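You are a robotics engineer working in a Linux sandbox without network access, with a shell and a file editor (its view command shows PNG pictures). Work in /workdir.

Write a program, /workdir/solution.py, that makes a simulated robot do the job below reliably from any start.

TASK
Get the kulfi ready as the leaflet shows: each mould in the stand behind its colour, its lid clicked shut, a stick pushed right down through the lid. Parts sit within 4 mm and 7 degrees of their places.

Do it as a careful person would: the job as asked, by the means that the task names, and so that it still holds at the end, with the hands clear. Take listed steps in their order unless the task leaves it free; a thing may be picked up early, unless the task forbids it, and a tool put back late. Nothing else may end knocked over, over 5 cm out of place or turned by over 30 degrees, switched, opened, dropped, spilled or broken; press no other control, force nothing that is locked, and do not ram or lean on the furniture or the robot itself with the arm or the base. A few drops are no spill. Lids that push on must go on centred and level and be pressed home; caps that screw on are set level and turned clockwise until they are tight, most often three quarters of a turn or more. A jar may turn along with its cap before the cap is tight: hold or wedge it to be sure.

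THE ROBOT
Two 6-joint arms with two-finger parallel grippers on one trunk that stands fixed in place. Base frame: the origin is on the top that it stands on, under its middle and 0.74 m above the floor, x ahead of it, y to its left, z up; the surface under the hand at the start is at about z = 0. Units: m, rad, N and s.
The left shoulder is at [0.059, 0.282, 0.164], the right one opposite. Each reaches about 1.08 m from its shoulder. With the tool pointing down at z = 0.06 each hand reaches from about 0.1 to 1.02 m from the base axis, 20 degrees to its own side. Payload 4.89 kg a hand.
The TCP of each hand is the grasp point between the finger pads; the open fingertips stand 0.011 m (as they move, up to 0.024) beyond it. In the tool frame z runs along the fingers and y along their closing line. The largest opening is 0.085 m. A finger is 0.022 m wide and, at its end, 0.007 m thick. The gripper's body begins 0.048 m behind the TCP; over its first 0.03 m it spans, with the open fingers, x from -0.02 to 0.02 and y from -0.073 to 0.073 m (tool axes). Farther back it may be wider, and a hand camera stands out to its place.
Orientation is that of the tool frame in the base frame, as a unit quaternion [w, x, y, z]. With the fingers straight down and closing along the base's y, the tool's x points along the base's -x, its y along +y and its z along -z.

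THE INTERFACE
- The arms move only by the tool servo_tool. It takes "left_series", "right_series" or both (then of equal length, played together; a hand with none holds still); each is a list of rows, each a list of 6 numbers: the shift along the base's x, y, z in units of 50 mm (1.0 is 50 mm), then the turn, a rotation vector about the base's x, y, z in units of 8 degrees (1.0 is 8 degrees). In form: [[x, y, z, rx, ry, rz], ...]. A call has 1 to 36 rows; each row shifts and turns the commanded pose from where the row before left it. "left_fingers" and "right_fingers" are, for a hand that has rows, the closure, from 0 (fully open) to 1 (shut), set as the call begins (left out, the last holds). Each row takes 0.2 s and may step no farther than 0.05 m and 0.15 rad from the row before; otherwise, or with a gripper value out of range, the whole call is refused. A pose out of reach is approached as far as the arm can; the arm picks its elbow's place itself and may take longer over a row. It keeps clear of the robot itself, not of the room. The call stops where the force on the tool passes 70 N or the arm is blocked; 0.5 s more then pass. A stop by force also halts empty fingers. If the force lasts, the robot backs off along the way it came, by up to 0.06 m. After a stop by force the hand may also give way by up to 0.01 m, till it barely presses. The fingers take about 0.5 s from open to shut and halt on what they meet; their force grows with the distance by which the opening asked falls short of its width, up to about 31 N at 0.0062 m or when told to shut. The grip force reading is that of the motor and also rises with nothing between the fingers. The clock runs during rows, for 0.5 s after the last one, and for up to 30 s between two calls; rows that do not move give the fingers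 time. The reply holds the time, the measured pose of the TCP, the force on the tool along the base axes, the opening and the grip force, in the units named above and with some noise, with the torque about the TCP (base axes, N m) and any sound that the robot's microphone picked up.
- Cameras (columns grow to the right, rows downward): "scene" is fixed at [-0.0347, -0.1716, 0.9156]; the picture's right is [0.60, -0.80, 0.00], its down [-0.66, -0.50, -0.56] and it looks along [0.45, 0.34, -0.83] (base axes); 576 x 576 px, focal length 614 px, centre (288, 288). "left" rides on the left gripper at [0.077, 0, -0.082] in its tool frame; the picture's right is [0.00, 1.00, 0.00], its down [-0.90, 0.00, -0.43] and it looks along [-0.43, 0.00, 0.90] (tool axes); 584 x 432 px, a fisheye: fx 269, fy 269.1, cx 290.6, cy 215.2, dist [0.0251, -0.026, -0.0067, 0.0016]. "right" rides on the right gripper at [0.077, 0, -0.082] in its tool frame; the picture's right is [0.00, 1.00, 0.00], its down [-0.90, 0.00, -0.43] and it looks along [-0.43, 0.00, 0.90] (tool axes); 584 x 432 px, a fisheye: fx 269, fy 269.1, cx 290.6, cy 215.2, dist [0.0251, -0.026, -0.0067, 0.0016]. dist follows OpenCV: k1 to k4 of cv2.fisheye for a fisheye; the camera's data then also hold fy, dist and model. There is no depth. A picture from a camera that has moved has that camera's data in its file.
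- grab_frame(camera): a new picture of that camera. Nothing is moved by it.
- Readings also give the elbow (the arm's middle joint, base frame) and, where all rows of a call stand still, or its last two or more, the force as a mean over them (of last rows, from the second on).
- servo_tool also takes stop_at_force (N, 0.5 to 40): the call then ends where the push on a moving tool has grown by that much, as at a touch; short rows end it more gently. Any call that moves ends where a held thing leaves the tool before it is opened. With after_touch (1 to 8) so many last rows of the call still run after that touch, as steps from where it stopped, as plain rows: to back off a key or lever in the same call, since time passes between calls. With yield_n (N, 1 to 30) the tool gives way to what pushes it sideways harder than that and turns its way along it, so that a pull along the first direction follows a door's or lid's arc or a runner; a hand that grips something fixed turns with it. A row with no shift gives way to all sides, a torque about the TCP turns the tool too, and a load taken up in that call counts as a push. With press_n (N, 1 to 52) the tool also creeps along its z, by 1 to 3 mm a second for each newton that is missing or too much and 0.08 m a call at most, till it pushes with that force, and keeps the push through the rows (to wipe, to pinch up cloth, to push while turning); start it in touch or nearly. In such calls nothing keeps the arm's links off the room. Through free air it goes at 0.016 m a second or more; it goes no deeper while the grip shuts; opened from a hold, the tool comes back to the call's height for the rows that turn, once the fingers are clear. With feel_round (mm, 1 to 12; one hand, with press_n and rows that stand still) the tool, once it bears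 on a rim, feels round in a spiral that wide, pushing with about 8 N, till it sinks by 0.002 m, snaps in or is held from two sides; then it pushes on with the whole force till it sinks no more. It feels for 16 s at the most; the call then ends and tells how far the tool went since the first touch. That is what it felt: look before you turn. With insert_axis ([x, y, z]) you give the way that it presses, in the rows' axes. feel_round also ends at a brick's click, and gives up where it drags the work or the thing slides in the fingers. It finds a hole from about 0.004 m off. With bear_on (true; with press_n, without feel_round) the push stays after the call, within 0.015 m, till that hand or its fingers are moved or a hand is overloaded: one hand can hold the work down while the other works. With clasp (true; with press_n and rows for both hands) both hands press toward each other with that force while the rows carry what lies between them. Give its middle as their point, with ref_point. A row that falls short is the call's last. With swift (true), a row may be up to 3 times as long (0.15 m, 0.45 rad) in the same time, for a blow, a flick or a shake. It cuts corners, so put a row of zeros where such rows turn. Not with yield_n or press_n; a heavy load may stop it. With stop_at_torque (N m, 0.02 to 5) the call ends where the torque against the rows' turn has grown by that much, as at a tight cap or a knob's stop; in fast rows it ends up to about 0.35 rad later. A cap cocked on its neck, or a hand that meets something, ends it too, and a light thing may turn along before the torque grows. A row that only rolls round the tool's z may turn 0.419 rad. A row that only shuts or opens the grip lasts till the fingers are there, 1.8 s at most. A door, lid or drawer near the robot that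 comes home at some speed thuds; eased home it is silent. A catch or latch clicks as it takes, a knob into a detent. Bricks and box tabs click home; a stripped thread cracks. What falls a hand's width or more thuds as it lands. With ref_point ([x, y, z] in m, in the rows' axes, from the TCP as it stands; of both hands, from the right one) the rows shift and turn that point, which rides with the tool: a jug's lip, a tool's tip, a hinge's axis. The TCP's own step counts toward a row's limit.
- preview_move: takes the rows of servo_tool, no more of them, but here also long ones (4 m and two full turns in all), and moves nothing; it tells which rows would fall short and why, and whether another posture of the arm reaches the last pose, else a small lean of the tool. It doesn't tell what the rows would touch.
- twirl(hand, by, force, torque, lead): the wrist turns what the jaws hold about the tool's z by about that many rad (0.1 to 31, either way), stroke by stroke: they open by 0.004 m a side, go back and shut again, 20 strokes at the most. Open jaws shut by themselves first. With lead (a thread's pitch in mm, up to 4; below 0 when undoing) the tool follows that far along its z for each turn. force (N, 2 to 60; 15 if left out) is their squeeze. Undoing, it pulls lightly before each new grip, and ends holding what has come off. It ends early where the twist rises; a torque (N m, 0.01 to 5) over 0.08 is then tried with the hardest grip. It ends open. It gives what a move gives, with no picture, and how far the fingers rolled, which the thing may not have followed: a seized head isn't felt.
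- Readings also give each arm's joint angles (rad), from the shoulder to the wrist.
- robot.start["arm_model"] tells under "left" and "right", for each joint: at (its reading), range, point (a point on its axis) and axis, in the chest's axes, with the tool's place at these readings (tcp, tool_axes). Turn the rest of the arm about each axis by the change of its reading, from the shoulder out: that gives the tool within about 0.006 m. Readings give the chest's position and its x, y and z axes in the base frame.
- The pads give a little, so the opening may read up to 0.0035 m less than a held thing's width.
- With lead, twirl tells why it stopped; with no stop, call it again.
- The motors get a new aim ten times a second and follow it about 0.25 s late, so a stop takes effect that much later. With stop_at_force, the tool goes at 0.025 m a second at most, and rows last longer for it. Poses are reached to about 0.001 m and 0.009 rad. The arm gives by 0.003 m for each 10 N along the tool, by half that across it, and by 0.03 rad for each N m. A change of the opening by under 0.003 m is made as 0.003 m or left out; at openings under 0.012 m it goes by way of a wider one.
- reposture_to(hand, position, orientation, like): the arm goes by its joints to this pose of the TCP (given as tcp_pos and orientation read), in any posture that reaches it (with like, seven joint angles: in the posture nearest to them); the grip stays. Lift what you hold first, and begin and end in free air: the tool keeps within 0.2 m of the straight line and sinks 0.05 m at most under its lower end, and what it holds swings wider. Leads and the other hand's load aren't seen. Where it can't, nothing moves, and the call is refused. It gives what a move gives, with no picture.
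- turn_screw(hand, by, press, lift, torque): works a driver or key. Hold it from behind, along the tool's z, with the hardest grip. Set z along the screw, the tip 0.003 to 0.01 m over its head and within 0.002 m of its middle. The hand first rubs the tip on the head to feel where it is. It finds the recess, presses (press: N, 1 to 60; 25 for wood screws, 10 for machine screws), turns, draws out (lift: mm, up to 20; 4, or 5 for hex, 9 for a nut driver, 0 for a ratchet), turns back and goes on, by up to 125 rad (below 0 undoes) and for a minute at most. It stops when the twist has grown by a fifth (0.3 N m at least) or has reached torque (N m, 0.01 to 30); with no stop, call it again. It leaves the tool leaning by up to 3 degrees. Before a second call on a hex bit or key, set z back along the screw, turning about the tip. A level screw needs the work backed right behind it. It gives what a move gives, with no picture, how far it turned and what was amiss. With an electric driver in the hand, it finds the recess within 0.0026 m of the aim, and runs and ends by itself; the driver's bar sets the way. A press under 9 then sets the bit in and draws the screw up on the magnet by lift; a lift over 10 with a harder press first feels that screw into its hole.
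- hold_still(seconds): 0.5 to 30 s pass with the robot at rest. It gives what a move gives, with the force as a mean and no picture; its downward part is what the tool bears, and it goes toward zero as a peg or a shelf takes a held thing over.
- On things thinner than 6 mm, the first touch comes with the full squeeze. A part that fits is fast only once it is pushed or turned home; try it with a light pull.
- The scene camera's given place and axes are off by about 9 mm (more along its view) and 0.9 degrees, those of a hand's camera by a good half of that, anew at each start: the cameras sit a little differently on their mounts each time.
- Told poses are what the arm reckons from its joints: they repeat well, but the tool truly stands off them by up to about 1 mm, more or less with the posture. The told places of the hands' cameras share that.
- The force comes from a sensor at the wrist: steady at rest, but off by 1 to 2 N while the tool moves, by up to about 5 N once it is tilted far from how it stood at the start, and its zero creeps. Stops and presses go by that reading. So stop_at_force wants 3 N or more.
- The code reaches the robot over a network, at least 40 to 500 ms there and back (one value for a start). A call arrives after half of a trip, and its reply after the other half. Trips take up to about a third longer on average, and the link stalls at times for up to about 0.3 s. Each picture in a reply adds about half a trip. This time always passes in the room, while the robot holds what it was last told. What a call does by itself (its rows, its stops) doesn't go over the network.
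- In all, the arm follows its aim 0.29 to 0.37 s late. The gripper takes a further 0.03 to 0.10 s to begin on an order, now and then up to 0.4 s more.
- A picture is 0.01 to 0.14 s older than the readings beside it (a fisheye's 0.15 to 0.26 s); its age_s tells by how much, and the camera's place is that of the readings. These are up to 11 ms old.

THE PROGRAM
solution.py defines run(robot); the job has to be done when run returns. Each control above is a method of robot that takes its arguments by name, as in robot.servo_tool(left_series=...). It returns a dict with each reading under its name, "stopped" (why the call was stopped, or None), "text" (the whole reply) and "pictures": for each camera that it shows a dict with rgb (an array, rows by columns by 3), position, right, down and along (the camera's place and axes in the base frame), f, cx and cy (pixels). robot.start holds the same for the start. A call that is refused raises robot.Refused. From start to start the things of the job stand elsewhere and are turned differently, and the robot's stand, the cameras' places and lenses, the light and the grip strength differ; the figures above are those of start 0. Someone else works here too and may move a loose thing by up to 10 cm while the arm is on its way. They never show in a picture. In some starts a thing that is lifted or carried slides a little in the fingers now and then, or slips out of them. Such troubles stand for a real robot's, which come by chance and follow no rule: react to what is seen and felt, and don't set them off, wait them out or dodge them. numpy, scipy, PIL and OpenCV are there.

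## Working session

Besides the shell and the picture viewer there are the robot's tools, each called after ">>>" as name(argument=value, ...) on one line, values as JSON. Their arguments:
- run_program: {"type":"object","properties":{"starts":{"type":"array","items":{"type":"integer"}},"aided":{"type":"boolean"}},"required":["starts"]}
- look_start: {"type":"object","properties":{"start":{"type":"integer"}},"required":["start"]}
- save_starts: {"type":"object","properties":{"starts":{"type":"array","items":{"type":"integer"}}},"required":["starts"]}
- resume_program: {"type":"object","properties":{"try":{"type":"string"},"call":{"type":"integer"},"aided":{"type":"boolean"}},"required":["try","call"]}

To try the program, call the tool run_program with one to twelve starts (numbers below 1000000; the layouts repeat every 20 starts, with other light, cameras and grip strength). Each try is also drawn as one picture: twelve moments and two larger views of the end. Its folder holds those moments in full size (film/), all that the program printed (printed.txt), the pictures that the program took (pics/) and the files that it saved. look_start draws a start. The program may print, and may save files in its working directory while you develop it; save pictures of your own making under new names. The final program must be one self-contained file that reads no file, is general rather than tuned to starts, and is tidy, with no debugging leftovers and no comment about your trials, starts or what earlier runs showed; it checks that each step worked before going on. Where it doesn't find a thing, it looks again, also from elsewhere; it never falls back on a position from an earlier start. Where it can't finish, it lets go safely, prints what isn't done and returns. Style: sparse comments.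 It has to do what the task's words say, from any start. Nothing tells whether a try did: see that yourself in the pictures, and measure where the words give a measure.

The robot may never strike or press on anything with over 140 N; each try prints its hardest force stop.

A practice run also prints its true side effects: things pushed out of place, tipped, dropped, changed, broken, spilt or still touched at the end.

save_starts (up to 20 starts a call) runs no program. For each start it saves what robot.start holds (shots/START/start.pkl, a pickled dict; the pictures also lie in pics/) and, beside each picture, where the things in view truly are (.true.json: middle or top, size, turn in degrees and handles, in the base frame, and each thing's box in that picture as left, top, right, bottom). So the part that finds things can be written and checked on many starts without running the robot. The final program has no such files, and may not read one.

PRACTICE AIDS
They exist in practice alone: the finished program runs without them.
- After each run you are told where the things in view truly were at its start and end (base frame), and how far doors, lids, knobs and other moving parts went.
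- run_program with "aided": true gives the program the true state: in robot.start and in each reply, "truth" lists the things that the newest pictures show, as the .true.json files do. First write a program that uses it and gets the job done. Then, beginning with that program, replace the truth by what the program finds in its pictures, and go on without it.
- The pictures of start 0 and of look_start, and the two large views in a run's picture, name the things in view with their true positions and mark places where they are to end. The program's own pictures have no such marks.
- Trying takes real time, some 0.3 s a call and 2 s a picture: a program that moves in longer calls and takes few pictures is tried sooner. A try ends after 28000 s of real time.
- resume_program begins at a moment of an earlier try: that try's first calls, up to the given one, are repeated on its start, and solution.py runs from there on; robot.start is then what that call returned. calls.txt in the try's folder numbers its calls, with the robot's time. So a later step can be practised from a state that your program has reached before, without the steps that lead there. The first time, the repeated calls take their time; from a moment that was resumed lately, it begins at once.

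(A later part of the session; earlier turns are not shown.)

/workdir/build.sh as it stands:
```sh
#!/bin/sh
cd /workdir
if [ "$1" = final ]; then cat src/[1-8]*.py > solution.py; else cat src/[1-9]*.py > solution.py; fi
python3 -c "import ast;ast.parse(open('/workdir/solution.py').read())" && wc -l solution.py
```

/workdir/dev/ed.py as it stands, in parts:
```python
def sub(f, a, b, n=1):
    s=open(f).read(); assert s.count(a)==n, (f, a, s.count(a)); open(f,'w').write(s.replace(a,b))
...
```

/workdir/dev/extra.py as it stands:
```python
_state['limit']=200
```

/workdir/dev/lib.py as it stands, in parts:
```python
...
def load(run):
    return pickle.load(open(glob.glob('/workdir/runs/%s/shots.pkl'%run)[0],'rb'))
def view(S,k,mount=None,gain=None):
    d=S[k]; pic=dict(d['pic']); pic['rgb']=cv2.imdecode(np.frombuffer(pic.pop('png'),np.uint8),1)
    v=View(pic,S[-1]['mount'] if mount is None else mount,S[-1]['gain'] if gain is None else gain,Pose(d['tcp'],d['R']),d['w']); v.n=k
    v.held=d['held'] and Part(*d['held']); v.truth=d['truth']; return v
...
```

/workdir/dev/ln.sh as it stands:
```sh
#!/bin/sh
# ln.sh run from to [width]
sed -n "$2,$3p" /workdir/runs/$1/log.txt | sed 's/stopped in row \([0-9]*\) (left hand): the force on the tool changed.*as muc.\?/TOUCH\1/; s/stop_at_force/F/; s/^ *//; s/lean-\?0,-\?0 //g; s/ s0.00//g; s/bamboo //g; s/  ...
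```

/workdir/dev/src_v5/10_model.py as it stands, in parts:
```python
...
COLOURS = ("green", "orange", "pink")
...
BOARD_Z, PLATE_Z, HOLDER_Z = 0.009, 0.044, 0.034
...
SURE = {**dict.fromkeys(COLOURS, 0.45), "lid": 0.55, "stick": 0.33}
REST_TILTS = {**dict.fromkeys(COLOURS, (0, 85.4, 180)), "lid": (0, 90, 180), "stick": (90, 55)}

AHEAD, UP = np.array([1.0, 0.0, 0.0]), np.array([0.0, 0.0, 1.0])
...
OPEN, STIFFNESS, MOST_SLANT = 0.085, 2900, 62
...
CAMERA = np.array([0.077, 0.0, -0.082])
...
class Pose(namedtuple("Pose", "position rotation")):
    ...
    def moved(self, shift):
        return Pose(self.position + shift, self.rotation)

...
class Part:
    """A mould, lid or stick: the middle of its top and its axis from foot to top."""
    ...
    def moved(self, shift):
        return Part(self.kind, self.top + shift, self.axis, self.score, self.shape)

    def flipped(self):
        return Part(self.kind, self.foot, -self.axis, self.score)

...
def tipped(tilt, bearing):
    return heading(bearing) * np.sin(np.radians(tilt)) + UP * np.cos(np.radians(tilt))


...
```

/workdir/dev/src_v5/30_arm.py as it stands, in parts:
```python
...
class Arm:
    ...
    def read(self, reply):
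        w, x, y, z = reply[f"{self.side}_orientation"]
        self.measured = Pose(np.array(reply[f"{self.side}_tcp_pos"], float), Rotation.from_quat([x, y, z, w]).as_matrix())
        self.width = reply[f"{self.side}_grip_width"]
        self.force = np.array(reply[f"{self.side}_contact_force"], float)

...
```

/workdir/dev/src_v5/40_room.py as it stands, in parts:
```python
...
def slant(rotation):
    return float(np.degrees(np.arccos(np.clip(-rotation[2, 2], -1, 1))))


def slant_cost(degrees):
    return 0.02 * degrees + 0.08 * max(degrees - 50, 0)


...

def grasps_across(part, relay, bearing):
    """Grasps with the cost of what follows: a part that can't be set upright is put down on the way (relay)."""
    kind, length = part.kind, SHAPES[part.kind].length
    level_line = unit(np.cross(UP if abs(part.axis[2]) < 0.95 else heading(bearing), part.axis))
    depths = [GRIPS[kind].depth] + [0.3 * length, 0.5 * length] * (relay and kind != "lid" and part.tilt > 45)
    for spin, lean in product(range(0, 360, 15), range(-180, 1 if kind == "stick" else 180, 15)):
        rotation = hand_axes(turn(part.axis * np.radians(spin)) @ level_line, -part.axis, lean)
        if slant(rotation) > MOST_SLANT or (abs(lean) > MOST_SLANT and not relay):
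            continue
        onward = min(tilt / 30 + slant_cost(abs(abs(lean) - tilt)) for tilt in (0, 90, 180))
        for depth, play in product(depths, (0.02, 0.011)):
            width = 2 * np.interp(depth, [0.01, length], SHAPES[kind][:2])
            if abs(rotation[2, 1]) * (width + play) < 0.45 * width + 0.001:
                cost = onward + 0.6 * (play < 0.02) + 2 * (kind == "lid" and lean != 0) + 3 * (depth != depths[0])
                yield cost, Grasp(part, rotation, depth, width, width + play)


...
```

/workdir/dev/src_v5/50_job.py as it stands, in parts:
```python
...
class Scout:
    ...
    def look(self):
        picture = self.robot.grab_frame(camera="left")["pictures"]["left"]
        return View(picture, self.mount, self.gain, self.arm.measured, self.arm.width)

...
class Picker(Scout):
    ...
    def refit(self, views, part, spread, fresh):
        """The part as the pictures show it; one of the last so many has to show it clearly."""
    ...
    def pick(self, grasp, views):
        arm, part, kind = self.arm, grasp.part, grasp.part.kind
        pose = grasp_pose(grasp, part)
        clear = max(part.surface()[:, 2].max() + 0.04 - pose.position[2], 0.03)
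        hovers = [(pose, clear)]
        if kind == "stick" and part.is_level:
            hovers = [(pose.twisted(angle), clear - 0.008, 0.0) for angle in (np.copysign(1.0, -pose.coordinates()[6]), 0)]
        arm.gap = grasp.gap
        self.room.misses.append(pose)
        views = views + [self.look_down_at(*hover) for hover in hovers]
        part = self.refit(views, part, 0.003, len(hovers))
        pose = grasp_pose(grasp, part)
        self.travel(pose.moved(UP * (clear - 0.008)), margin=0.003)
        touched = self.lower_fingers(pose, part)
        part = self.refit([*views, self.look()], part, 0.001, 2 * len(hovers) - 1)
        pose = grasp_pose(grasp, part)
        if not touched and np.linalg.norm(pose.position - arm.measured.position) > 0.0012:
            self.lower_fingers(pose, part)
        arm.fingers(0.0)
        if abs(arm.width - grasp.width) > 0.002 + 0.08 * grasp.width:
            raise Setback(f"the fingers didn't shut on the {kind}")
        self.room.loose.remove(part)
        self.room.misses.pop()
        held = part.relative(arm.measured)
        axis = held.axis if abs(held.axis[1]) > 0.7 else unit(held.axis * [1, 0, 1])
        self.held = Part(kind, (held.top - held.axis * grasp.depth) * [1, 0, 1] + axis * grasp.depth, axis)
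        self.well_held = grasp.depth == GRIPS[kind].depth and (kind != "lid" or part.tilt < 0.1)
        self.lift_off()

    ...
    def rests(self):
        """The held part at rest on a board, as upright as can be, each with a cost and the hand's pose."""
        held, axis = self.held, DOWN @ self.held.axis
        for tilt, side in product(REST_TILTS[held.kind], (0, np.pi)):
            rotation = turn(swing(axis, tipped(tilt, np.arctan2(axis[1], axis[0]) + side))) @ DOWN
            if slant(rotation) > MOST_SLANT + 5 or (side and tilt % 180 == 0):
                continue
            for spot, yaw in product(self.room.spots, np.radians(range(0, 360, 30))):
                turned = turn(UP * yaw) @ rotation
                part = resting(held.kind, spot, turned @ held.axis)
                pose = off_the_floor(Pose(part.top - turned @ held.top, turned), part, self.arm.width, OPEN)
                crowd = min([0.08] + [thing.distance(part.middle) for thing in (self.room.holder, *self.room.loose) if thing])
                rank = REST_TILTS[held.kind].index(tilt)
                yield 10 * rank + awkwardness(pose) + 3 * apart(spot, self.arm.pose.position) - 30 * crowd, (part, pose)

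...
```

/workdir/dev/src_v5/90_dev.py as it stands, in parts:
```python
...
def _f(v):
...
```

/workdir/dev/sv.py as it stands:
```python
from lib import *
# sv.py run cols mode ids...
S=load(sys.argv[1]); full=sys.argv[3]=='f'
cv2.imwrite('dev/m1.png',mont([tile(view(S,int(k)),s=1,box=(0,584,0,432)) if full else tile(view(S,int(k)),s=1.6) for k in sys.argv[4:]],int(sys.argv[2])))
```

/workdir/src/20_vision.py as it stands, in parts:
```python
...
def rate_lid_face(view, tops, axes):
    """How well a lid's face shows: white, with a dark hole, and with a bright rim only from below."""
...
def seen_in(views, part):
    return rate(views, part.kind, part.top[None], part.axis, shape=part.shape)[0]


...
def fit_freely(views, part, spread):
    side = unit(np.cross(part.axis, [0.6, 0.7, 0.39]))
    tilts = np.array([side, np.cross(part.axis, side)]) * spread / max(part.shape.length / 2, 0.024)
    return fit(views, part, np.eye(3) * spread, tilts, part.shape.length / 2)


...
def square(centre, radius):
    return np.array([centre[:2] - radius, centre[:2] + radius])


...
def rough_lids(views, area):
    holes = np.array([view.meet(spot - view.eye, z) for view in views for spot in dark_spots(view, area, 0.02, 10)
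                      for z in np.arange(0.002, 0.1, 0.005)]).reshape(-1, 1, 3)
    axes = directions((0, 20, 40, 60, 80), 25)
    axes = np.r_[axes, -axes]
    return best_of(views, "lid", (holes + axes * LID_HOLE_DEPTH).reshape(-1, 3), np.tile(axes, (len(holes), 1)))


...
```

```bash
cd /workdir; cat dev/ed.py; python3 - <<'P'
exec(open('/workdir/dev/ed.py').read())
sub(R,'''def grasps_across(part, relay, bearing):''','''def onward_cost(kind, lean):
    """The cost of turning a part to rest; near the floor the hand can't lean far to its camera's side."""
    return min(abs(tilt) / 30 + slant_cost(abs(lean - tilt)) + 9 * (lean - tilt < -35 and (kind == "lid" or tilt % 180 != 0))
               for tilt in range(-180, 181, 90))


def grasps_across(part, relay, bearing):''')
sub(R,'''        if slant(rotation) > MOST_SLANT or (abs(lean) > MOST_SLANT and not relay):
            continue
        onward = min(tilt / 30 + slant_cost(abs(abs(lean) - tilt)) for tilt in (0, 90, 180))
''','''        onward = onward_cost(kind, lean)
        if slant(rotation) > MOST_SLANT or (onward >= 3 and not relay):
            continue
''')
P
./build.sh; wc -l runs/022_start67/calls.txt; sed -n 835,839p runs/022_start67/calls.txt; echo "022_start67 87" > dev/resume.txt; echo "_state['limit']=330" > dev/extra.py
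```

```text
def sub(f, a, b, n=1):
    s=open(f).read(); assert s.count(a)==n, (f, a, s.count(a)); open(f,'w').write(s.replace(a,b))
M,V,A,R,J=['/workdir/src/'+x for x in ('10_model.py','20_vision.py','30_arm.py','40_room.py','50_job.py')]
1866 solution.py
895 runs/022_start67/calls.txt
835 1430.6 s servo_tool
836 1431.9 s servo_tool
837 1433.6 s servo_tool
838 1433.7 s preview_move
839 1433.8 s preview_move
```

>>> resume_program(try="022_start67", call=837, aided=true)

```text
start 67: the program ran to its end; ended at 1774 s after 291 calls; force stops 0; side effects: none; picture: runs/023_start67/film.png
truly, at the start (base frame, m): kulfi stand middle [0.358, 0.094, 0.022], turned 5.0 degrees; green mould middle [0.395, 0.37, 0.046], turned -85.0 degrees; bamboo stick middle [0.427, -0.071, 0.064], turned -90.0 degrees; green mould middle [0.278, 0.436, 0.046], turned -85.0 degrees; bamboo stick middle [0.427, -0.107, 0.064], turned -90.0 degrees; orange mould middle [0.292, 0.284, 0.046], turned -85.0 degrees; bamboo stick middle [0.427, -0.143, 0.064], turned -90.0 degrees; orange mould middle [0.384, 0.458, 0.046], turned -130.0 degrees; bamboo stick middle [0.427, -0.179, 0.064], turned -90.0 degrees; pink mould middle [0.285, 0.36, 0.046], turned -85.0 degrees; bamboo stick middle [0.427, -0.215, 0.064], turned -90.0 degrees; pink mould middle [0.402, 0.295, 0.046], turned -85.0 degrees; bamboo stick middle [0.427, -0.251, 0.064], turned -90.0 degrees; mould lid middle [0.259, -0.081, 0.016], turned 90.0 degrees; mould lid middle [0.259, -0.161, 0.016], turned 90.0 degrees; mould lid middle [0.259, -0.241, 0.016], turned 90.0 degrees
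truly, at the end (base frame, m): kulfi stand middle [0.358, 0.094, 0.022], turned 5.0 degrees; green mould middle [0.286, 0.061, 0.045], turned -75.0 degrees; bamboo stick middle [0.355, 0.137, 0.083], turned -155.0 degrees; green mould middle [0.28, 0.131, 0.045], turned -83.0 degrees; bamboo stick middle [0.36, 0.065, 0.106], turned -169.0 degrees; orange mould middle [0.355, 0.137, 0.045], turned -84.0 degrees; bamboo stick middle [0.435, -0.15, 0.064], turned -92.0 degrees; orange mould middle [0.361, 0.065, 0.045], turned -138.0 degrees; bamboo stick middle [0.434, -0.188, 0.064], turned -80.0 degrees; pink mould middle [0.43, 0.144, 0.045], turned -84.0 degrees; bamboo stick middle [0.281, 0.131, 0.083], turned -153.0 degrees; pink mould middle [0.436, 0.072, 0.045], turned -80.0 degrees; bamboo stick middle [0.302, -0.083, 0.012], turned -91.0 degrees; mould lid middle [0.361, 0.065, 0.079], turned 60.0 degrees; mould lid middle [0.286, 0.061, 0.079], turned 60.0 degrees; mould lid middle [0.43, 0.144, 0.079], turned 90.0 degrees
setback: the lid doesn't lie as it seemed to
setback: the lid doesn't lie as it seemed to
can't go on: DEV LIMIT
not done: green place 2: no stick; orange place 2: its stick isn't right down; pink place 1: no stick; pink place 2: no stick
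```

```bash
cd /workdir; dev/tr.sh 023_start67 170 | head -120
```

```text
1 == ADVANCE call 0 ('pink', 1) 535331  [12, 12, 12, 12, 12]
3 plan_grasp [lid[(405.5 293.1 32.6) t90/30]] -> G[P[(400.0 290.0 44.9) tw30] lean90 d6 gap68]
11 find_parts  -> [lid[(407.5 288.0 33.3) t90/29 s0.50]]
12    survey  -> [V0, V1, V2]
13 plan_grasp [lid[(407.5 288.0 33.3) t90/29 s0.50]] -> G[P[(401.9 284.9 45.6) tw29] lean90 d6 gap68]
16 LOOK V3 P[(431.1 301.6 96.8) tw28]  lid [0.43, 0.144, 0.079] t0 z[0.072, 0.085]
17 fit_freely [[V0, V1, V2, V3], lid[(407.5 288.0 33.3) t90/29 s0.50]] -> lid[(407.5 288.0 33.4) t90/29 s0.51]
20 LOOK V4 P[(401.8 284.9 45.7) tw28]  pink [0.43, 0.144, 0.045] t0 z[0.008, 0.082]
21 fit_freely [[V0, V1, V2, V3, V4], lid[(407.5 288.0 33.4) t90/29 s0.51]] -> lid[(407.5 287.7 34.2) t90/29 s0.46]
24 >> put_down [] call 20
25 plan_grasp [lid[(406.3 290.0 32.8) t90/0]] -> None
26 plan_grasp [lid[(406.3 330.0 32.8) t90/0]] -> None
28 plan_grasp [lid[(356.3 290.0 32.8) t90/0]] -> G[P[(356.1 287.2 43.1) lean14,30 tw-176] lean60 d6 gap68]
30 #28 t1468 rows22 {'F': 4} -> (349.8 290.1 45.6) w47.1 g35 F[1.0, 0.3, 0.6] TOUCH19
33 == ADVANCE call 30 ('pink', 1) 535331  [12, 12, 12, 11, 12]
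35 plan_grasp [lid[(356.3 290.0 32.8) t90/0]] -> G[P[(350.0 290.0 45.1) tw-0] lean90 d6 gap68]
43 find_parts  -> [lid[(382.8 288.7 9.0) t180/0 s0.72]] 5.4s
44    survey  -> [V5, V6, V7] 5.5s
46 !!! the lid doesn't lie as it seemed to
57 find_parts  -> [lid[(383.2 288.9 9.0) t180/0 s0.73]] 5.8s
59    survey  -> [V8, V9, V10] 10.3s
60 == ADVANCE call 51 ('pink', 1) 535331  [12, 12, 12, 10, 12]
68 plan_grasp [lid[(383.2 288.9 9.0) t180/0 s0.73]] -> G[P[(378.1 285.4 34.1) lean17,-25 tw34] lean150 d6 gap68]
76 find_parts  -> [lid[(383.8 287.8 9.0) t180/0 s0.71]] 3.8s
77    survey  -> [V11, V12, V13] 4.0s
84 plan_grasp [lid[(383.8 287.8 9.0) t180/0 s0.71]] -> G[P[(378.7 284.3 34.1) lean17,-25 tw34] lean150 d6 gap68]
87 LOOK V14 P[(419.4 311.5 64.3) lean17,-25 tw34]  lid [0.43, 0.144, 0.079] t0 z[0.072, 0.085]
88 fit [[V11, V12, V13, V14], lid[(383.8 287.8 9.0) t180/0 s0.71]] -> lid[(383.4 288.2 9.0) t180/0 s0.71]
91 LOOK V15 P[(378.7 284.8 34.3) lean17,-25 tw34]  orange [0.355, 0.137, 0.045] t0 z[0.008, 0.082]
92 fit [[V11, V12, V13, V14, V15], lid[(383.4 288.2 9.0) t180/0 s0.71]] -> lid[(384.5 289.0 9.0) t180/0 s0.64]
95 >> put_down [] call 83
103 plan_grasp [lid[(334.5 326.9 32.6) t90/-150]] -> G[P[(336.1 324.5 42.9) lean27,-19 tw26] lean60 d6 gap68]
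105 #95 t1549 rows22 {'F': 4} -> (357.1 339.0 38.5) w46.8 g35 F[0.3, -0.6, -0.8] TOUCH20
108 == ADVANCE call 97 ('pink', 1) 535331  [12, 12, 12, 9, 12]
117 plan_grasp [lid[(334.5 326.9 32.6) t90/-150]] -> G[P[(336.1 324.5 42.9) lean27,-19 tw26] lean60 d6 gap68]
125 find_parts  -> [lid[(308.8 321.0 9.0) t180/0 s0.71]] 4.0s
126    survey  -> [V16, V17, V18] 4.2s
128 !!! the lid doesn't lie as it seemed to
139 find_parts  -> [lid[(309.0 321.0 9.0) t180/0 s0.72]] 5.5s
141    survey  -> [V19, V20, V21] 8.8s
142 == ADVANCE call 125 ('pink', 1) 535331  [12, 12, 12, 8, 12]
151 plan_grasp [lid[(309.0 321.0 9.0) t180/0 s0.72]] -> G[P[(317.8 327.0 30.4) lean-34,49 tw34] lean120 d6 gap68]
159 find_parts  -> [lid[(308.9 320.9 9.0) t180/0 s0.73]] 3.4s
160    survey  -> [V22, V23, V24] 3.6s
168 plan_grasp [lid[(308.9 320.9 9.0) t180/0 s0.73]] -> G[P[(317.7 326.9 30.4) lean-34,49 tw34] lean120 d6 gap68]
171 LOOK V25 P[(306.7 318.0 61.1) lean-34,49 tw35]  orange [0.355, 0.137, 0.045] t0 z[0.008, 0.082]
172 fit [[V22, V23, V24, V25], lid[(308.9 320.9 9.0) t180/0 s0.73]] -> lid[(309.0 320.8 9.0) t180/0 s0.74]
175 LOOK V26 P[(318.7 326.9 30.5) lean-34,49 tw35]  orange [0.355, 0.137, 0.045] t0 z[0.008, 0.082]
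176 fit [[V22, V23, V24, V25, V26], lid[(309.0 320.8 9.0) t180/0 s0.74]] -> lid[(309.0 320.9 9.0) t180/0 s0.74]
179 >> put_down [] call 159
211 plan_grasp [lid[(343.1 335.5 32.6) t90/60]] -> G[P[(344.3 337.5 41.3) lean-39,22 tw-120] lean45 d6 gap68]
213 #195 t1633 rows22 {'F': 4} -> (332.9 317.1 43.8) w46.5 g36 F[-2.1, -0.8, 1.9] TOUCH21
216 == ADVANCE call 197 ('pink', 1) 535331  [12, 12, 12, 7, 12]
218 plan_grasp [lid[(343.1 335.5 32.6) t90/60]] -> G[P[(344.3 337.5 41.3) lean-39,22 tw-120] lean45 d6 gap68]
226 find_parts  -> [lid[(345.5 334.1 32.8) t90/59 s0.46]]
227    survey  -> [V27, V28, V29]
228 plan_grasp [lid[(345.5 334.1 32.8) t90/59 s0.46]] -> G[P[(346.7 336.1 41.5) lean-38,23 tw-121] lean45 d6 gap68]
231 LOOK V30 P[(320.7 293.2 96.9) lean-38,23 tw-121]  stick [0.355, 0.137, 0.083] t1 z[0.028, 0.138]
232 fit_freely [[V27, V28, V29, V30], lid[(345.5 334.1 32.8) t90/59 s0.46]] -> lid[(345.2 334.2 32.9) t90/59 s0.46]
235 LOOK V31 P[(346.6 336.7 41.7) lean-38,23 tw-121]  orange [0.355, 0.137, 0.045] t0 z[0.008, 0.082]
236 fit_freely [[V27, V28, V29, V30, V31], lid[(345.2 334.2 32.9) t90/59 s0.46]] -> lid[(345.0 334.3 32.9) t90/59 s0.46]
239 >> put_down [] call 217
240 plan_grasp [lid[(290.0 320.0 21.6) L]] -> G[P[(290.0 320.0 31.5) tw4] lean0 d6 gap68]
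242 #222 t1671 rows22 {'F': 4} -> (298.5 320.5 31.8) w46.5 g35 F[1.3, -0.7, -0.4] TOUCH21
245 == ADVANCE call 224 ('pink', 1) 535331  [12, 12, 12, 6, 12]
246 >> search [lid] call 224
257 find_parts  -> [lid[(289.2 320.0 21.6) L s0.78]] 6.0s
265    survey  -> [V32, V33, V34] 11.3s
267 plan_grasp [lid[(289.2 320.0 21.6) L s0.78]] -> G[P[(289.2 320.0 31.5) tw3] lean0 d6 gap68]
270 LOOK V35 P[(323.1 321.9 61.8) tw3]  orange [0.355, 0.137, 0.045] t0 z[0.008, 0.082]
271 fit [[V35], lid[(289.2 320.0 21.6) L s0.78]] -> lid[(288.3 320.1 21.6) L s0.84]
274 LOOK V36 P[(288.1 319.9 31.3) tw3]  green [0.28, 0.131, 0.045] t0 z[0.008, 0.082]
275 fit [[V35, V36], lid[(288.3 320.1 21.6) L s0.84]] -> lid[(288.4 320.0 21.6) L s0.82]
278 plan_placing [[pink, 1]] -> [P[(482.3 44.6 129.8) tw-30], P[(435.5 71.6 94.8) tw-30]]
280 LOOK V37 P[(482.0 44.6 129.9) tw-30] held lid[(-0.3 0.0 9.8) t180/-180] pink [0.436, 0.072, 0.045] t0 z[0.008, 0.082]
281 >> set_lid [[pink, 1], V37, P[(435.5 71.6 94.8) tw-30]] call 247
282 lid_has_slid [V37] -> False
283 fit [[V37], pink[(435.8 71.4 82.0) L]] -> pink[(435.6 70.9 82.0) L s0.57]
284 rim_middle [V37, (435.6 70.9 82.0)] -> (435.2 71.8 82.0)
287 #251 t1722 rows4 {'F': 6} -> (435.1 72.0 95.9) w46.8 g35 F[0.6, 0.2, 0.2] TOUCH3
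```

```bash
cd /workdir; python3 - <<'P'
exec(open('/workdir/dev/ed.py').read())
sub(R,'''    return min(abs(tilt) / 30 + slant_cost(abs(lean - tilt)) + 9 * (lean - tilt < -35 and (kind == "lid" or tilt % 180 != 0))
               for tilt in range(-180, 181, 90))
''','''    costs = {0: 0, 90: 3, 180: 6} | ({LID_TIPS_UPRIGHT: 0.3} if kind == "lid" else {})
    return min(cost + slant_cost(abs(left)) + 9 * (left < -35 and (kind == "lid" or tilt == 90))
               for tilt, cost in costs.items() for left in (lean - tilt, lean + tilt))
''')
sub(M,'''REST_TILTS = {**dict.fromkeys(COLOURS, (0, 85.4, 180)), "lid": (0, 90, 180), "stick": (90, 55)}''',
'''LID_TIPS_UPRIGHT = 60
REST_TILTS = {**dict.fromkeys(COLOURS, (0, 85.4, 180)), "lid": (0, LID_TIPS_UPRIGHT, 90, 180), "stick": (90, 55)}''')
P
./build.sh; echo "023_start67 51" > dev/resume.txt; echo "_state['limit']=400" > dev/extra.py
```

```text
1868 solution.py
```

>>> resume_program(try="023_start67", call=888, aided=true)

```text
start 67: the program ran to its end; ended at 1966 s after 387 calls; force stops 0; side effects: none; picture: runs/024_start67/film.png
truly, at the start (base frame, m): kulfi stand middle [0.358, 0.094, 0.022], turned 5.0 degrees; green mould middle [0.395, 0.37, 0.046], turned -85.0 degrees; bamboo stick middle [0.427, -0.071, 0.064], turned -90.0 degrees; green mould middle [0.278, 0.436, 0.046], turned -85.0 degrees; bamboo stick middle [0.427, -0.107, 0.064], turned -90.0 degrees; orange mould middle [0.292, 0.284, 0.046], turned -85.0 degrees; bamboo stick middle [0.427, -0.143, 0.064], turned -90.0 degrees; orange mould middle [0.384, 0.458, 0.046], turned -130.0 degrees; bamboo stick middle [0.427, -0.179, 0.064], turned -90.0 degrees; pink mould middle [0.285, 0.36, 0.046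], turned -85.0 degrees; bamboo stick middle [0.427, -0.215, 0.064], turned -90.0 degrees; pink mould middle [0.402, 0.295, 0.046], turned -85.0 degrees; bamboo stick middle [0.427, -0.251, 0.064], turned -90.0 degrees; mould lid middle [0.259, -0.081, 0.016], turned 90.0 degrees; mould lid middle [0.259, -0.161, 0.016], turned 90.0 degrees; mould lid middle [0.259, -0.241, 0.016], turned 90.0 degrees
truly, at the end (base frame, m): kulfi stand middle [0.358, 0.094, 0.022], turned 5.0 degrees; green mould middle [0.286, 0.061, 0.045], turned -75.0 degrees; bamboo stick middle [0.355, 0.137, 0.083], turned -155.0 degrees; green mould middle [0.28, 0.131, 0.045], turned -83.0 degrees; bamboo stick middle [0.434, -0.114, 0.064], turned -106.0 degrees; orange mould middle [0.355, 0.137, 0.045], turned -84.0 degrees; bamboo stick middle [0.432, -0.149, 0.064], turned -92.0 degrees; orange mould middle [0.36, 0.066, 0.045], turned -138.0 degrees; bamboo stick middle [0.431, -0.185, 0.064], turned -79.0 degrees; pink mould middle [0.43, 0.144, 0.045], turned -84.0 degrees; bamboo stick middle [0.281, 0.131, 0.083], turned -153.0 degrees; pink mould middle [0.436, 0.072, 0.045], turned -80.0 degrees; bamboo stick middle [0.301, -0.083, 0.012], turned -90.0 degrees; mould lid middle [0.36, 0.066, 0.079], turned 60.0 degrees; mould lid middle [0.286, 0.061, 0.079], turned 60.0 degrees; mould lid middle [0.43, 0.144, 0.079], turned 90.0 degrees
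setback: the lid isn't where it was
setback: the lid doesn't lie as it seemed to
setback: the lid doesn't lie as it seemed to
can't go on: DEV LIMIT
not done: green place 2: no stick; orange place 2: no stick; pink place 1: no stick; pink place 2: no lid
```

```bash
cd /workdir; dev/tr.sh 024_start67 170 | grep -v "LOOK\|fit \|fit_freely\|lid_hole\|probe" | head -120
```

```text
1 == ADVANCE call 0 ('pink', 1) 535331  [12, 12, 12, 12, 12]
11 plan_grasp [lid[(383.2 288.9 9.0) t180/0 s0.73]] -> G[P[(376.0 284.0 33.0) lean25,-37 tw34] lean135 d6 gap68]
19 find_parts  -> [lid[(382.5 289.0 9.0) t180/0 s0.71]] 4.7s
20    survey  -> [V0, V1, V2] 4.8s
29 plan_grasp [lid[(382.5 289.0 9.0) t180/0 s0.71]] -> G[P[(375.3 284.0 33.0) lean25,-37 tw34] lean135 d6 gap68]
40 !!! the lid isn't where it was
51 find_parts  -> [lid[(383.2 288.8 9.0) t180/0 s0.75]] 7.2s
53    survey  -> [V5, V6, V7] 12.2s
54 == ADVANCE call 45 ('pink', 1) 535331  [12, 12, 12, 11, 12]
64 plan_grasp [lid[(383.2 288.8 9.0) t180/0 s0.75]] -> G[P[(387.8 298.4 30.4) lean-54,26 tw64] lean120 d6 gap68]
72 find_parts  -> [lid[(382.6 289.0 9.0) t180/0 s0.72]] 4.6s
73    survey  -> [V8, V9, V10] 4.7s
82 plan_grasp [lid[(382.6 289.0 9.0) t180/0 s0.72]] -> G[P[(387.2 298.6 30.4) lean-54,26 tw64] lean120 d6 gap68]
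94 >> put_down [] call 82
99 plan_grasp [lid[(405.5 293.1 32.6) t90/30]] -> G[P[(405.3 293.1 43.3) lean-15,26 tw30] lean60 d6 gap68]
101 #91 t1596 rows22 {'F': 4} -> (386.8 281.7 43.7) w46.8 g36 F[0.4, 1.5, -1.2] TOUCH20
104 == ADVANCE call 93 ('pink', 1) 535331  [12, 12, 12, 10, 12]
106 plan_grasp [lid[(405.5 293.1 32.6) t90/30]] -> G[P[(405.3 293.1 43.3) lean-15,26 tw30] lean60 d6 gap68]
114 find_parts  -> [lid[(423.8 308.2 9.0) t180/0 s0.72]] 5.4s
115    survey  -> [V13, V14, V15] 5.6s
121 plan_grasp [lid[(423.8 308.2 9.0) t180/0 s0.72]] -> G[P[(418.1 306.1 34.1) lean10,-28 tw19] lean150 d6 gap68]
133 >> put_down [] call 119
135 plan_grasp [lid[(334.5 326.9 32.6) t90/-150]] -> G[P[(337.2 328.4 44.5) lean8,-13 tw30] lean75 d6 gap68]
137 #125 t1641 rows22 {'F': 4} -> (357.2 339.9 38.7) w48.0 g36 F[0.6, -1.0, 0.0] TOUCH20
140 == ADVANCE call 127 ('pink', 1) 535331  [12, 12, 12, 9, 12]
143 plan_grasp [lid[(334.5 326.9 32.6) t90/-150]] -> G[P[(337.2 328.4 44.5) lean8,-13 tw30] lean75 d6 gap68]
151 find_parts  -> [lid[(310.9 316.8 9.0) t180/0 s0.73]] 4.3s
152    survey  -> [V18, V19, V20] 4.4s
154 !!! the lid doesn't lie as it seemed to
165 find_parts  -> [lid[(311.3 316.6 9.0) t180/0 s0.72]] 5.2s
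167    survey  -> [V21, V22, V23] 8.8s
168 == ADVANCE call 149 ('pink', 1) 535331  [12, 12, 12, 8, 12]
180 plan_grasp [lid[(311.3 316.6 9.0) t180/0 s0.72]] -> G[P[(320.1 322.6 30.4) lean-34,49 tw34] lean120 d6 gap68]
188 find_parts  -> [lid[(311.3 316.8 9.0) t180/0 s0.73]] 3.9s
189    survey  -> [V24, V25, V26] 4.0s
200 plan_grasp [lid[(311.3 316.8 9.0) t180/0 s0.73]] -> G[P[(320.0 322.9 30.4) lean-34,49 tw34] lean120 d6 gap68]
211 >> put_down [] call 189
243 plan_grasp [lid[(343.1 335.5 32.6) t90/60]] -> G[P[(343.1 335.3 43.3) lean-26,15 tw60] lean60 d6 gap68]
245 #225 t1727 rows22 {'F': 4} -> (332.3 316.4 43.2) w46.5 g35 F[1.3, 0.8, -1.7] TOUCH20
248 == ADVANCE call 227 ('pink', 1) 535331  [12, 12, 12, 7, 12]
250 plan_grasp [lid[(343.1 335.5 32.6) t90/60]] -> G[P[(343.1 335.3 43.3) lean-26,15 tw60] lean60 d6 gap68]
259    survey  -> [V29, V30, V31]
261 !!! the lid doesn't lie as it seemed to
274    survey  -> [V32, V33, V34] 9.0s
275 == ADVANCE call 248 ('pink', 1) 535331  [12, 12, 12, 6, 12]
276 >> search [lid] call 248
286    survey  -> [V35, V36, V37] 10.7s
305    survey  -> [V38, V39, V40] 5.9s
314 find_parts  -> [stick[(534.0 536.0 17.9) t95/-166 s0.35]] 3.6s
315    survey  -> [V41, V42, V43] 10.7s
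324 find_parts  -> [stick[(245.8 -81.8 19.7) t87/179 s0.58]] 3.3s
325    survey  -> [V44, V45, V46] 4.0s
335    survey  -> [V47, V48, V49] 8.8s
344 find_parts  -> [stick[(435.9 -116.2 119.0) L s0.63], stick[(247.3 -83.4 13.9) t88/179 s0.69], stick[(432.7 -150.1 119.0) L s0.38], stick[(432.7 -187.4 119.0) L s0.36]] 4.
345    survey  -> [V50, V51, V52] 7.0s
356    survey  -> [V53, V54, V55] 7.8s
413 find_parts  -> [stick[(429.9 -185.4 119.0) L s0.61], stick[(434.6 -114.8 119.0) L s0.60], stick[(431.4 -149.5 119.0) L s0.58], stick[(244.4 -84.3 11.3) t90/180 s0.62]] 3.
414    survey  -> [V56, V57, V58] 11.3s
423 find_parts  -> [stick[(246.4 -88.2 15.8) t87/-178 s0.81], stick[(406.9 -137.9 108.8) t26/-140 s0.80], stick[(420.0 -126.8 68.6) t52/-143 s0.77], stick[(433.8 -184.4 119.0
424    survey  -> [V59, V60, V61] 4.9s
425 >> leave [] call 378
429 cpu 134.221393
430 
```

```bash
cd /workdir; dev/ln.sh 024_start67 30 41 200; dev/ln.sh 024_start67 244 262 220; python3 dev/sv.py 024_start67 3 f 3 4 29 32 33 34 && echo ok
```

```text
>> pick [G[P[(375.3 284.0 33.0) lean25,-37 tw34] lean135 d6 gap68], [V0, V1, V2]] call 27
#29 t1523 rows19  -> (416.1 314.1 62.6) w68.5 g0 F[0.4, 1.8, -2.3]  
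LOOK V3 P[(416.1 314.1 62.6) lean25,-37 tw34]  mould lid [0.43, 0.144, 0.079] t0 z[0.072, 0.085] | pink mould [0.43, 0.144, 0.045] t0 z[0.008, 0.082]
fit [[V0, V1, V2, V3], lid[(382.5 289.0 9.0) t180/0 s0.71]] -> lid[(383.3 287.9 9.0) t180/0 s0.70] 
#32 t1525 rows6  -> (376.7 282.8 55.4) w68.5 g0 F[0.1, 1.9, -2.7]  
#33 t1527 rows6 {'F': 5} -> (376.8 282.9 33.4) w68.5 g0 F[0.4, 1.6, -2.4]  
LOOK V4 P[(376.8 282.9 33.4) lean25,-37 tw35]  orange mould [0.355, 0.137, 0.045] t0 z[0.008, 0.082] | pink mould [0.43, 0.144, 0.045] t0 z[0.008, 0.082]
fit [[V0, V1, V2, V3, V4], lid[(383.3 287.9 9.0) t180/0 s0.70]] -> lid[(383.7 288.1 9.0) t180/0 s0.48] 
!! pick the lid isn't where it was
!! fetch the lid isn't where it was
!!! the lid isn't where it was
>> back_off [] call 34
#224 t1722 rows20  -> (332.2 315.9 78.8) w46.5 g35 F[1.1, 1.1, -2.4]  
#225 t1727 rows22 {'F': 4} -> (332.3 316.4 43.2) w46.5 g35 F[1.3, 0.8, -1.7] TOUCH20
#226 t1728 rows2  -> (332.3 316.4 43.2) w60.5 g0 F[1.3, 1.1, -2.3]  
#227 t1730 rows5  -> (332.1 316.6 103.4) w60.5 g0 F[1.0, 1.1, -2.5]  
== ADVANCE call 227 ('pink', 1) 535331  [12, 12, 12, 7, 12]
>> fetch [lid] call 227
plan_grasp [lid[(343.1 335.5 32.6) t90/60]] -> G[P[(343.1 335.3 43.3) lean-26,15 tw60] lean60 d6 gap68] 
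>> survey [(340.0 330.0 32.6), 0.09, 0.119, [lid]] call 228
#230 t1734 rows13  -> (340.3 330.3 118.8) w60.5 g0 F[0.4, 0.1, -0.6]  
LOOK V29 P[(340.3 330.3 118.8) tw90]  stick [0.355, 0.137, 0.083] t1 z[0.028, 0.138] | orange mould [0.355, 0.137, 0.045] t0 z[0.008, 0.082]
#233 t1737 rows15  -> (340.2 330.1 118.5) w60.5 g0 F[0.5, 0.2, -0.3]  
LOOK V30 P[(340.2 330.1 118.5) tw0]  stick [0.355, 0.137, 0.083] t1 z[0.028, 0.138] | orange mould [0.355, 0.137, 0.045] t0 z[0.008, 0.082]
#236 t1742 rows17  -> (340.2 330.0 118.8) w60.5 g0 F[0.6, 0.2, -0.5]  
LOOK V31 P[(340.2 330.0 118.8) tw-90]  stick [0.355, 0.137, 0.083] t1 z[0.028, 0.138] | orange mould [0.355, 0.137, 0.045] t0 z[0.008, 0.082]
find_parts  -> [] 
survey  -> [V29, V30, V31] 
!! fetch the lid doesn't lie as it seemed to
!!! the lid doesn't lie as it seemed to
>> back_off [] call 237
ok
```

View /workdir/dev/m1.png

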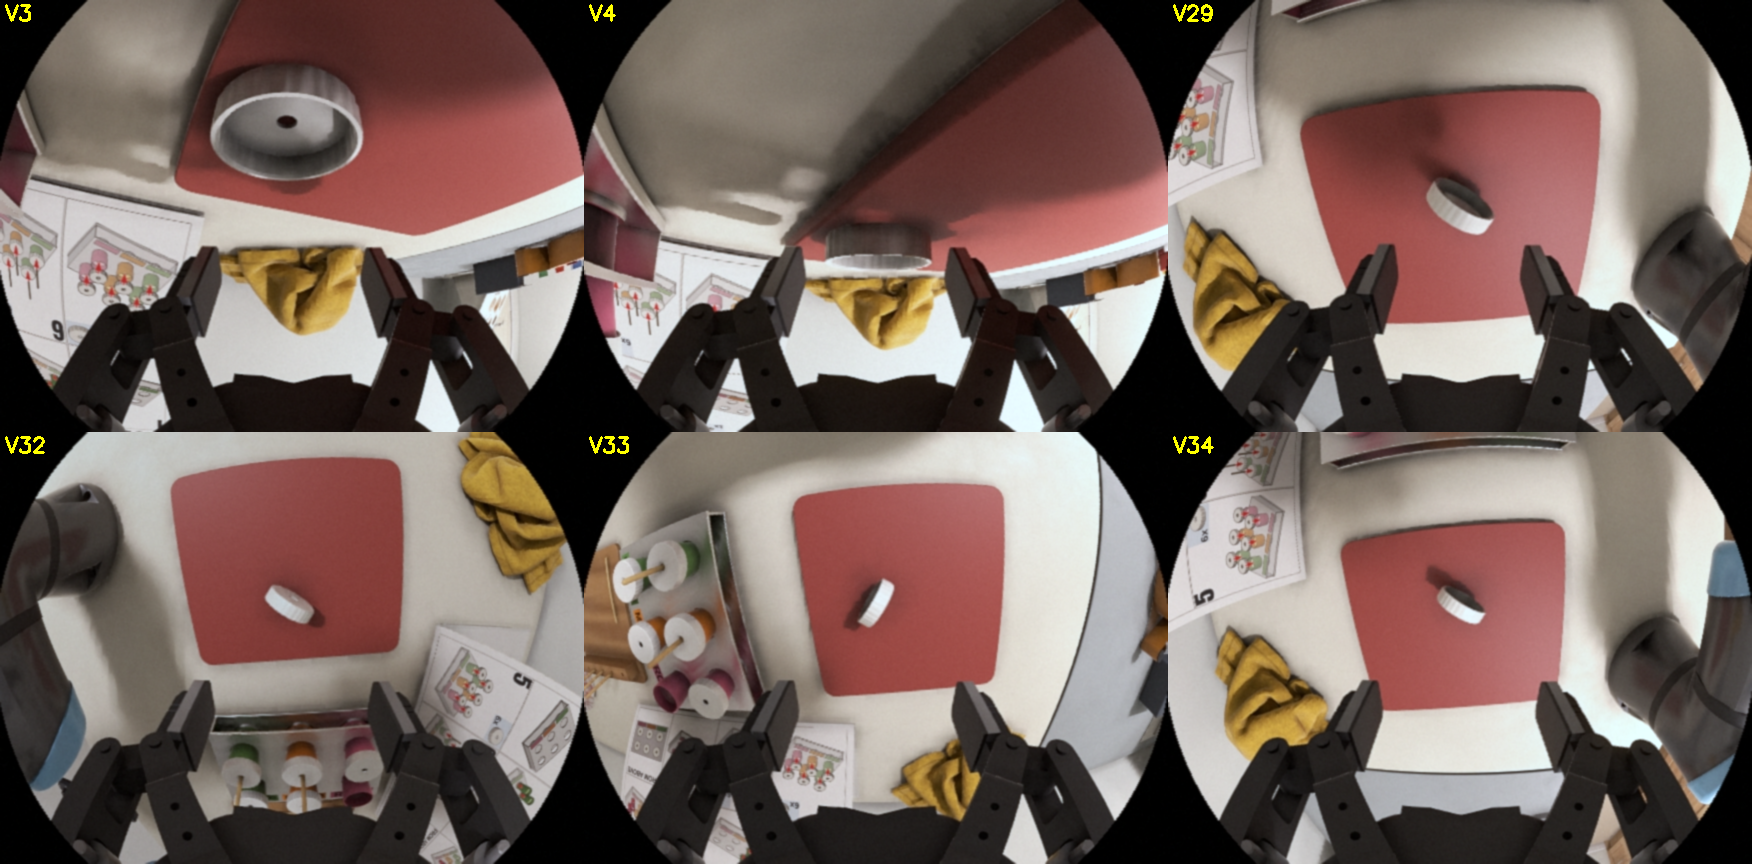

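```bash
cd /workdir; cat dev/t24.py; cat dev/lib.py
```

```text
from lib import *
import os
src=open('src/90_dev.py').read()
exec(src[src.index('def _f(v)'):src.index('def _log')]); exec(src[src.index('def _rich'):src.index('def _keep')])
class FakeArm:
    def __init__(s,pose): s.pose=s.measured=pose; s.gap=s.width=OPEN
    def can_follow(s,*a): return True
def job(run,ids):
    S=load(run); st=pickle.load(open('runs/%s/states.pkl'%run,'rb')); c=max(k for k in st if k<=S[ids[0]]['call'])
    j=Job.__new__(Job); j.room=Room(); vars(j.room).update(_rich(st[c]['room'])); j.held=None
    V=[view(S,k) for k in ids]; j.arm=FakeArm(V[1].pose); j.views_round=lambda *a:V
    return j,V,c
def test(run,ids,kinds,radius=0.2):
    j,V,c=job(run,ids); t=time.time()
    j.survey(V[1].pose.position,radius,kinds=kinds); print(run,ids,'call',c,'%.1fs'%(time.time()-t))
    for p in j.room.loose:
        if p.kind in kinds and (not p.is_level or p.tilt>1 or p.kind!='stick'):
            t=time.time(); j.room.make_way_for(p); g=j.plan_grasp(p); print('   ',_f(p),_f(g),g and g.shift*1e3,'back %.0f'%(j.room.leaflet_back*1e3),'%.1fs'%(time.time()-t))
    return j,V
if __name__=='__main__':
    test('018_start67',(82,83,84),['lid'])
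    test('018_start67',(85,86,87),['lid'],0.09)
    test('018_start60',(60,61,62),['lid'])
    test('018_start60',(69,70,71),['lid'])
    test('018_start62',(80,81,82),['lid'])
import glob,sys,pickle,time
sys.path.insert(0,'/workdir/dev')
from mont import mont
for f in sorted(glob.glob('/workdir/src/[1-8]*.py')): exec(compile(open(f).read(),f,'exec'))
np.set_printoptions(precision=2,suppress=True,linewidth=200)
def mkview(d,mount=np.zeros(6),gain=np.ones(3),gap=None):
    return View(d['pictures']['left'],mount,gain,Pose(d['tcp'],d['R']),gap if gap is not None else d.get('w',0.085))
def bgr(v,s=1): return cv2.resize((np.clip(v.rgb,0,1)*255).astype(np.uint8)[:,:,::-1],None,fx=s,fy=s,interpolation=cv2.INTER_CUBIC)
def dots(im,uv,s=1,c=(0,255,255),r=1):
    for p in uv.reshape(-1,2): cv2.circle(im,tuple(int(round(((x+0.5)*s-0.5)*8)) for x in p),r*8,c,-1,cv2.LINE_AA,3)
def draw(im,v,part,s=1,c=(0,255,255)):
    uv,n,o,i=outline(v,part.shape,part.top[None],part.axis[None]); dots(im,uv[(o+i)>0],s,c)
def load(run):
    return pickle.load(open(glob.glob('/workdir/runs/%s/shots.pkl'%run)[0],'rb'))
def view(S,k,mount=None,gain=None):
    d=S[k]; pic=dict(d['pic']); pic['rgb']=cv2.imdecode(np.frombuffer(pic.pop('png'),np.uint8),1)
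    v=View(pic,S[-1]['mount'] if mount is None else mount,S[-1]['gain'] if gain is None else gain,Pose(d['tcp'],d['R']),d['w']); v.n=k
    v.held=d['held'] and Part(*d['held']); v.truth=d['truth']; return v
def tile(v,im=None,s=2,box=(170,410,130,390)):
    im=bgr(v,s) if im is None else im
    im=im[int(box[2]*s):int(box[3]*s),int(box[0]*s):int(box[1]*s)].copy(); cv2.putText(im,'V%d'%v.n,(5,20),0,0.7,(0,255,255),2); return im
```

```bash
cd /workdir; cat > dev/t27.py <<'P'
from t24 import *
S=load('024_start67')
p0=Part('lid',[.3431,.3355,.0326],tipped(90,np.radians(60)))
for ids in ((29,30,31),(32,33,34),(35,36,37)):
    V=[view(S,k) for k in ids]
    p=fit_freely(V,p0,0.003); print(ids,_f(p),[round(seen_in([v],p),2) for v in V], 'face',[round(float(rate_lid_face(v,p.top[None],p.axis[None])[0]),2) for v in V])
    q=fit_freely(V,p0.flipped(),0.003); print('  flipped',_f(q))
    r=rough_lids(V,square(p0.top,0.2)); print('  rough',_f(r[:4]))
v=view(S,4); p=Part('lid',[.3833,.2879,.009],-UP); print(seen_in([v],p),rate_lid_face(v,p.top[None],p.axis[None]))
P
python3 dev/t27.py
```

```text
Traceback (most recent call last):
  File "/workdir/dev/t27.py", line 6, in <module>
    p=fit_freely(V,p0,0.003); print(ids,_f(p),[round(seen_in([v],p),2) for v in V], 'face',[round(float(rate_lid_face(v,p.top[None],p.axis[None])[0]),2) for v in V])
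                                        ^^
NameError: name '_f' is not defined. Did you mean: 'f'?
```

```bash
cd /workdir; sed -i 's/^from t24 import \*/from t24 import *\nfrom t24 import _f/' dev/t27.py; python3 dev/t27.py
```

```text
(29, 30, 31) lid[(341.9 335.4 33.5) t89/59 s0.44] [np.float64(0.39), np.float64(0.54), np.float64(0.49)] face [-0.04, 0.09, 0.09]
  flipped lid[(334.9 324.7 33.6) t90/-121 s0.42]
  rough []
(32, 33, 34) lid[(341.9 335.6 34.1) t89/59 s0.53] [np.float64(0.52), np.float64(0.55), np.float64(0.52)] face [0.09, 0.1, 0.09]
  flipped lid[(335.4 325.0 33.6) t91/-121 s0.52]
  rough [lid[(246.3 166.7 33.1) t40/108 s0.42], lid[(248.8 167.2 35.6) t160/-36 s0.40], lid[(247.1 167.5 36.2) t120/-180 s0.39], lid[(245.8 164.7 31.2) t120/-125 s0.39]]
(35, 36, 37) lid[(341.7 336.3 34.5) t90/59 s0.53] [np.float64(0.52), np.float64(0.53), np.float64(0.55)] face [0.1, 0.1, 0.14]
  flipped lid[(334.7 325.6 35.6) t90/-122 s0.46]
  rough [lid[(130.4 442.6 2.8) t60/-138 s0.33]]
0.21951515071451036 [-0.11]
```

```bash
cd /workdir; python3 - <<'P'
exec(open('/workdir/dev/ed.py').read())
sub(R,'''    costs = {0: 0, 90: 3, 180: 6} | ({LID_TIPS_UPRIGHT: 0.3} if kind == "lid" else {})
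    return min(cost + slant_cost(abs(left)) + 9 * (left < -35 and (kind == "lid" or tilt == 90))
               for tilt, cost in costs.items() for left in (lean - tilt, lean + tilt))
''','''    rests = [(0, 0, 35), (LID_TIPS_UPRIGHT, 0.9, MOST_SLANT), (90, 5, 45)] if kind == "lid" else [(0, 0, MOST_SLANT), (90, 3, 35)]
    return min((cost + slant_cost(abs(left)) for tilt, cost, most in rests for left in (lean - tilt, lean + tilt)
                if -most <= left <= MOST_SLANT), default=7)
''')
sub(J,'''                crowd = min(''','''                if tilt == LID_TIPS_UPRIGHT:
                    pose = pose.moved(UP * max(BOARD_Z + 0.032 - (pose.position + turned @ CAMERA)[2], 0))
                crowd = min(''')
sub(J,'''        part = self.refit([*views, self.look()], part, 0.001, 2 * len(hovers) - 1)
''','''        part = self.refit([*views, self.look()], part, 0.001, 2 * len(hovers) - (slant(pose.rotation) < 30))
''')
P
./build.sh; echo "023_start67 51" > dev/resume.txt; echo "_state['limit']=400" > dev/extra.py
```

```text
1870 solution.py
```

>>> resume_program(try="023_start67", call=888, aided=true)

```text
start 67: the program ran to its end; ended at 1809 s after 221 calls; force stops 0; side effects: none; picture: runs/025_start67/film.png
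truly, at the start (base frame, m): kulfi stand middle [0.358, 0.094, 0.022], turned 5.0 degrees; green mould middle [0.395, 0.37, 0.046], turned -85.0 degrees; bamboo stick middle [0.427, -0.071, 0.064], turned -90.0 degrees; green mould middle [0.278, 0.436, 0.046], turned -85.0 degrees; bamboo stick middle [0.427, -0.107, 0.064], turned -90.0 degrees; orange mould middle [0.292, 0.284, 0.046], turned -85.0 degrees; bamboo stick middle [0.427, -0.143, 0.064], turned -90.0 degrees; orange mould middle [0.384, 0.458, 0.046], turned -130.0 degrees; bamboo stick middle [0.427, -0.179, 0.064], turned -90.0 degrees; pink mould middle [0.285, 0.36, 0.046], turned -85.0 degrees; bamboo stick middle [0.427, -0.215, 0.064], turned -90.0 degrees; pink mould middle [0.402, 0.295, 0.046], turned -85.0 degrees; bamboo stick middle [0.427, -0.251, 0.064], turned -90.0 degrees; mould lid middle [0.259, -0.081, 0.016], turned 90.0 degrees; mould lid middle [0.259, -0.161, 0.016], turned 90.0 degrees; mould lid middle [0.259, -0.241, 0.016], turned 90.0 degrees
truly, at the end (base frame, m): kulfi stand middle [0.358, 0.094, 0.022], turned 5.0 degrees; green mould middle [0.286, 0.061, 0.045], turned -75.0 degrees; bamboo stick middle [0.355, 0.137, 0.083], turned -155.0 degrees; green mould middle [0.281, 0.131, 0.045], turned -83.0 degrees; bamboo stick middle [0.36, 0.065, 0.083], turned -170.0 degrees; orange mould middle [0.355, 0.137, 0.045], turned -84.0 degrees; bamboo stick middle [0.287, 0.061, 0.083], turned -139.0 degrees; orange mould middle [0.361, 0.066, 0.045], turned -138.0 degrees; bamboo stick middle [0.437, 0.071, 0.083], turned -79.0 degrees; pink mould middle [0.43, 0.144, 0.045], turned -84.0 degrees; bamboo stick middle [0.281, 0.131, 0.083], turned -153.0 degrees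; pink mould middle [0.436, 0.071, 0.045], turned -80.0 degrees; bamboo stick middle [0.431, 0.144, 0.083], turned -150.0 degrees; mould lid middle [0.361, 0.066, 0.079], turned 60.0 degrees; mould lid middle [0.286, 0.061, 0.079], turned 60.0 degrees; mould lid middle [0.43, 0.144, 0.079], turned 90.0 degrees
all six are ready
```

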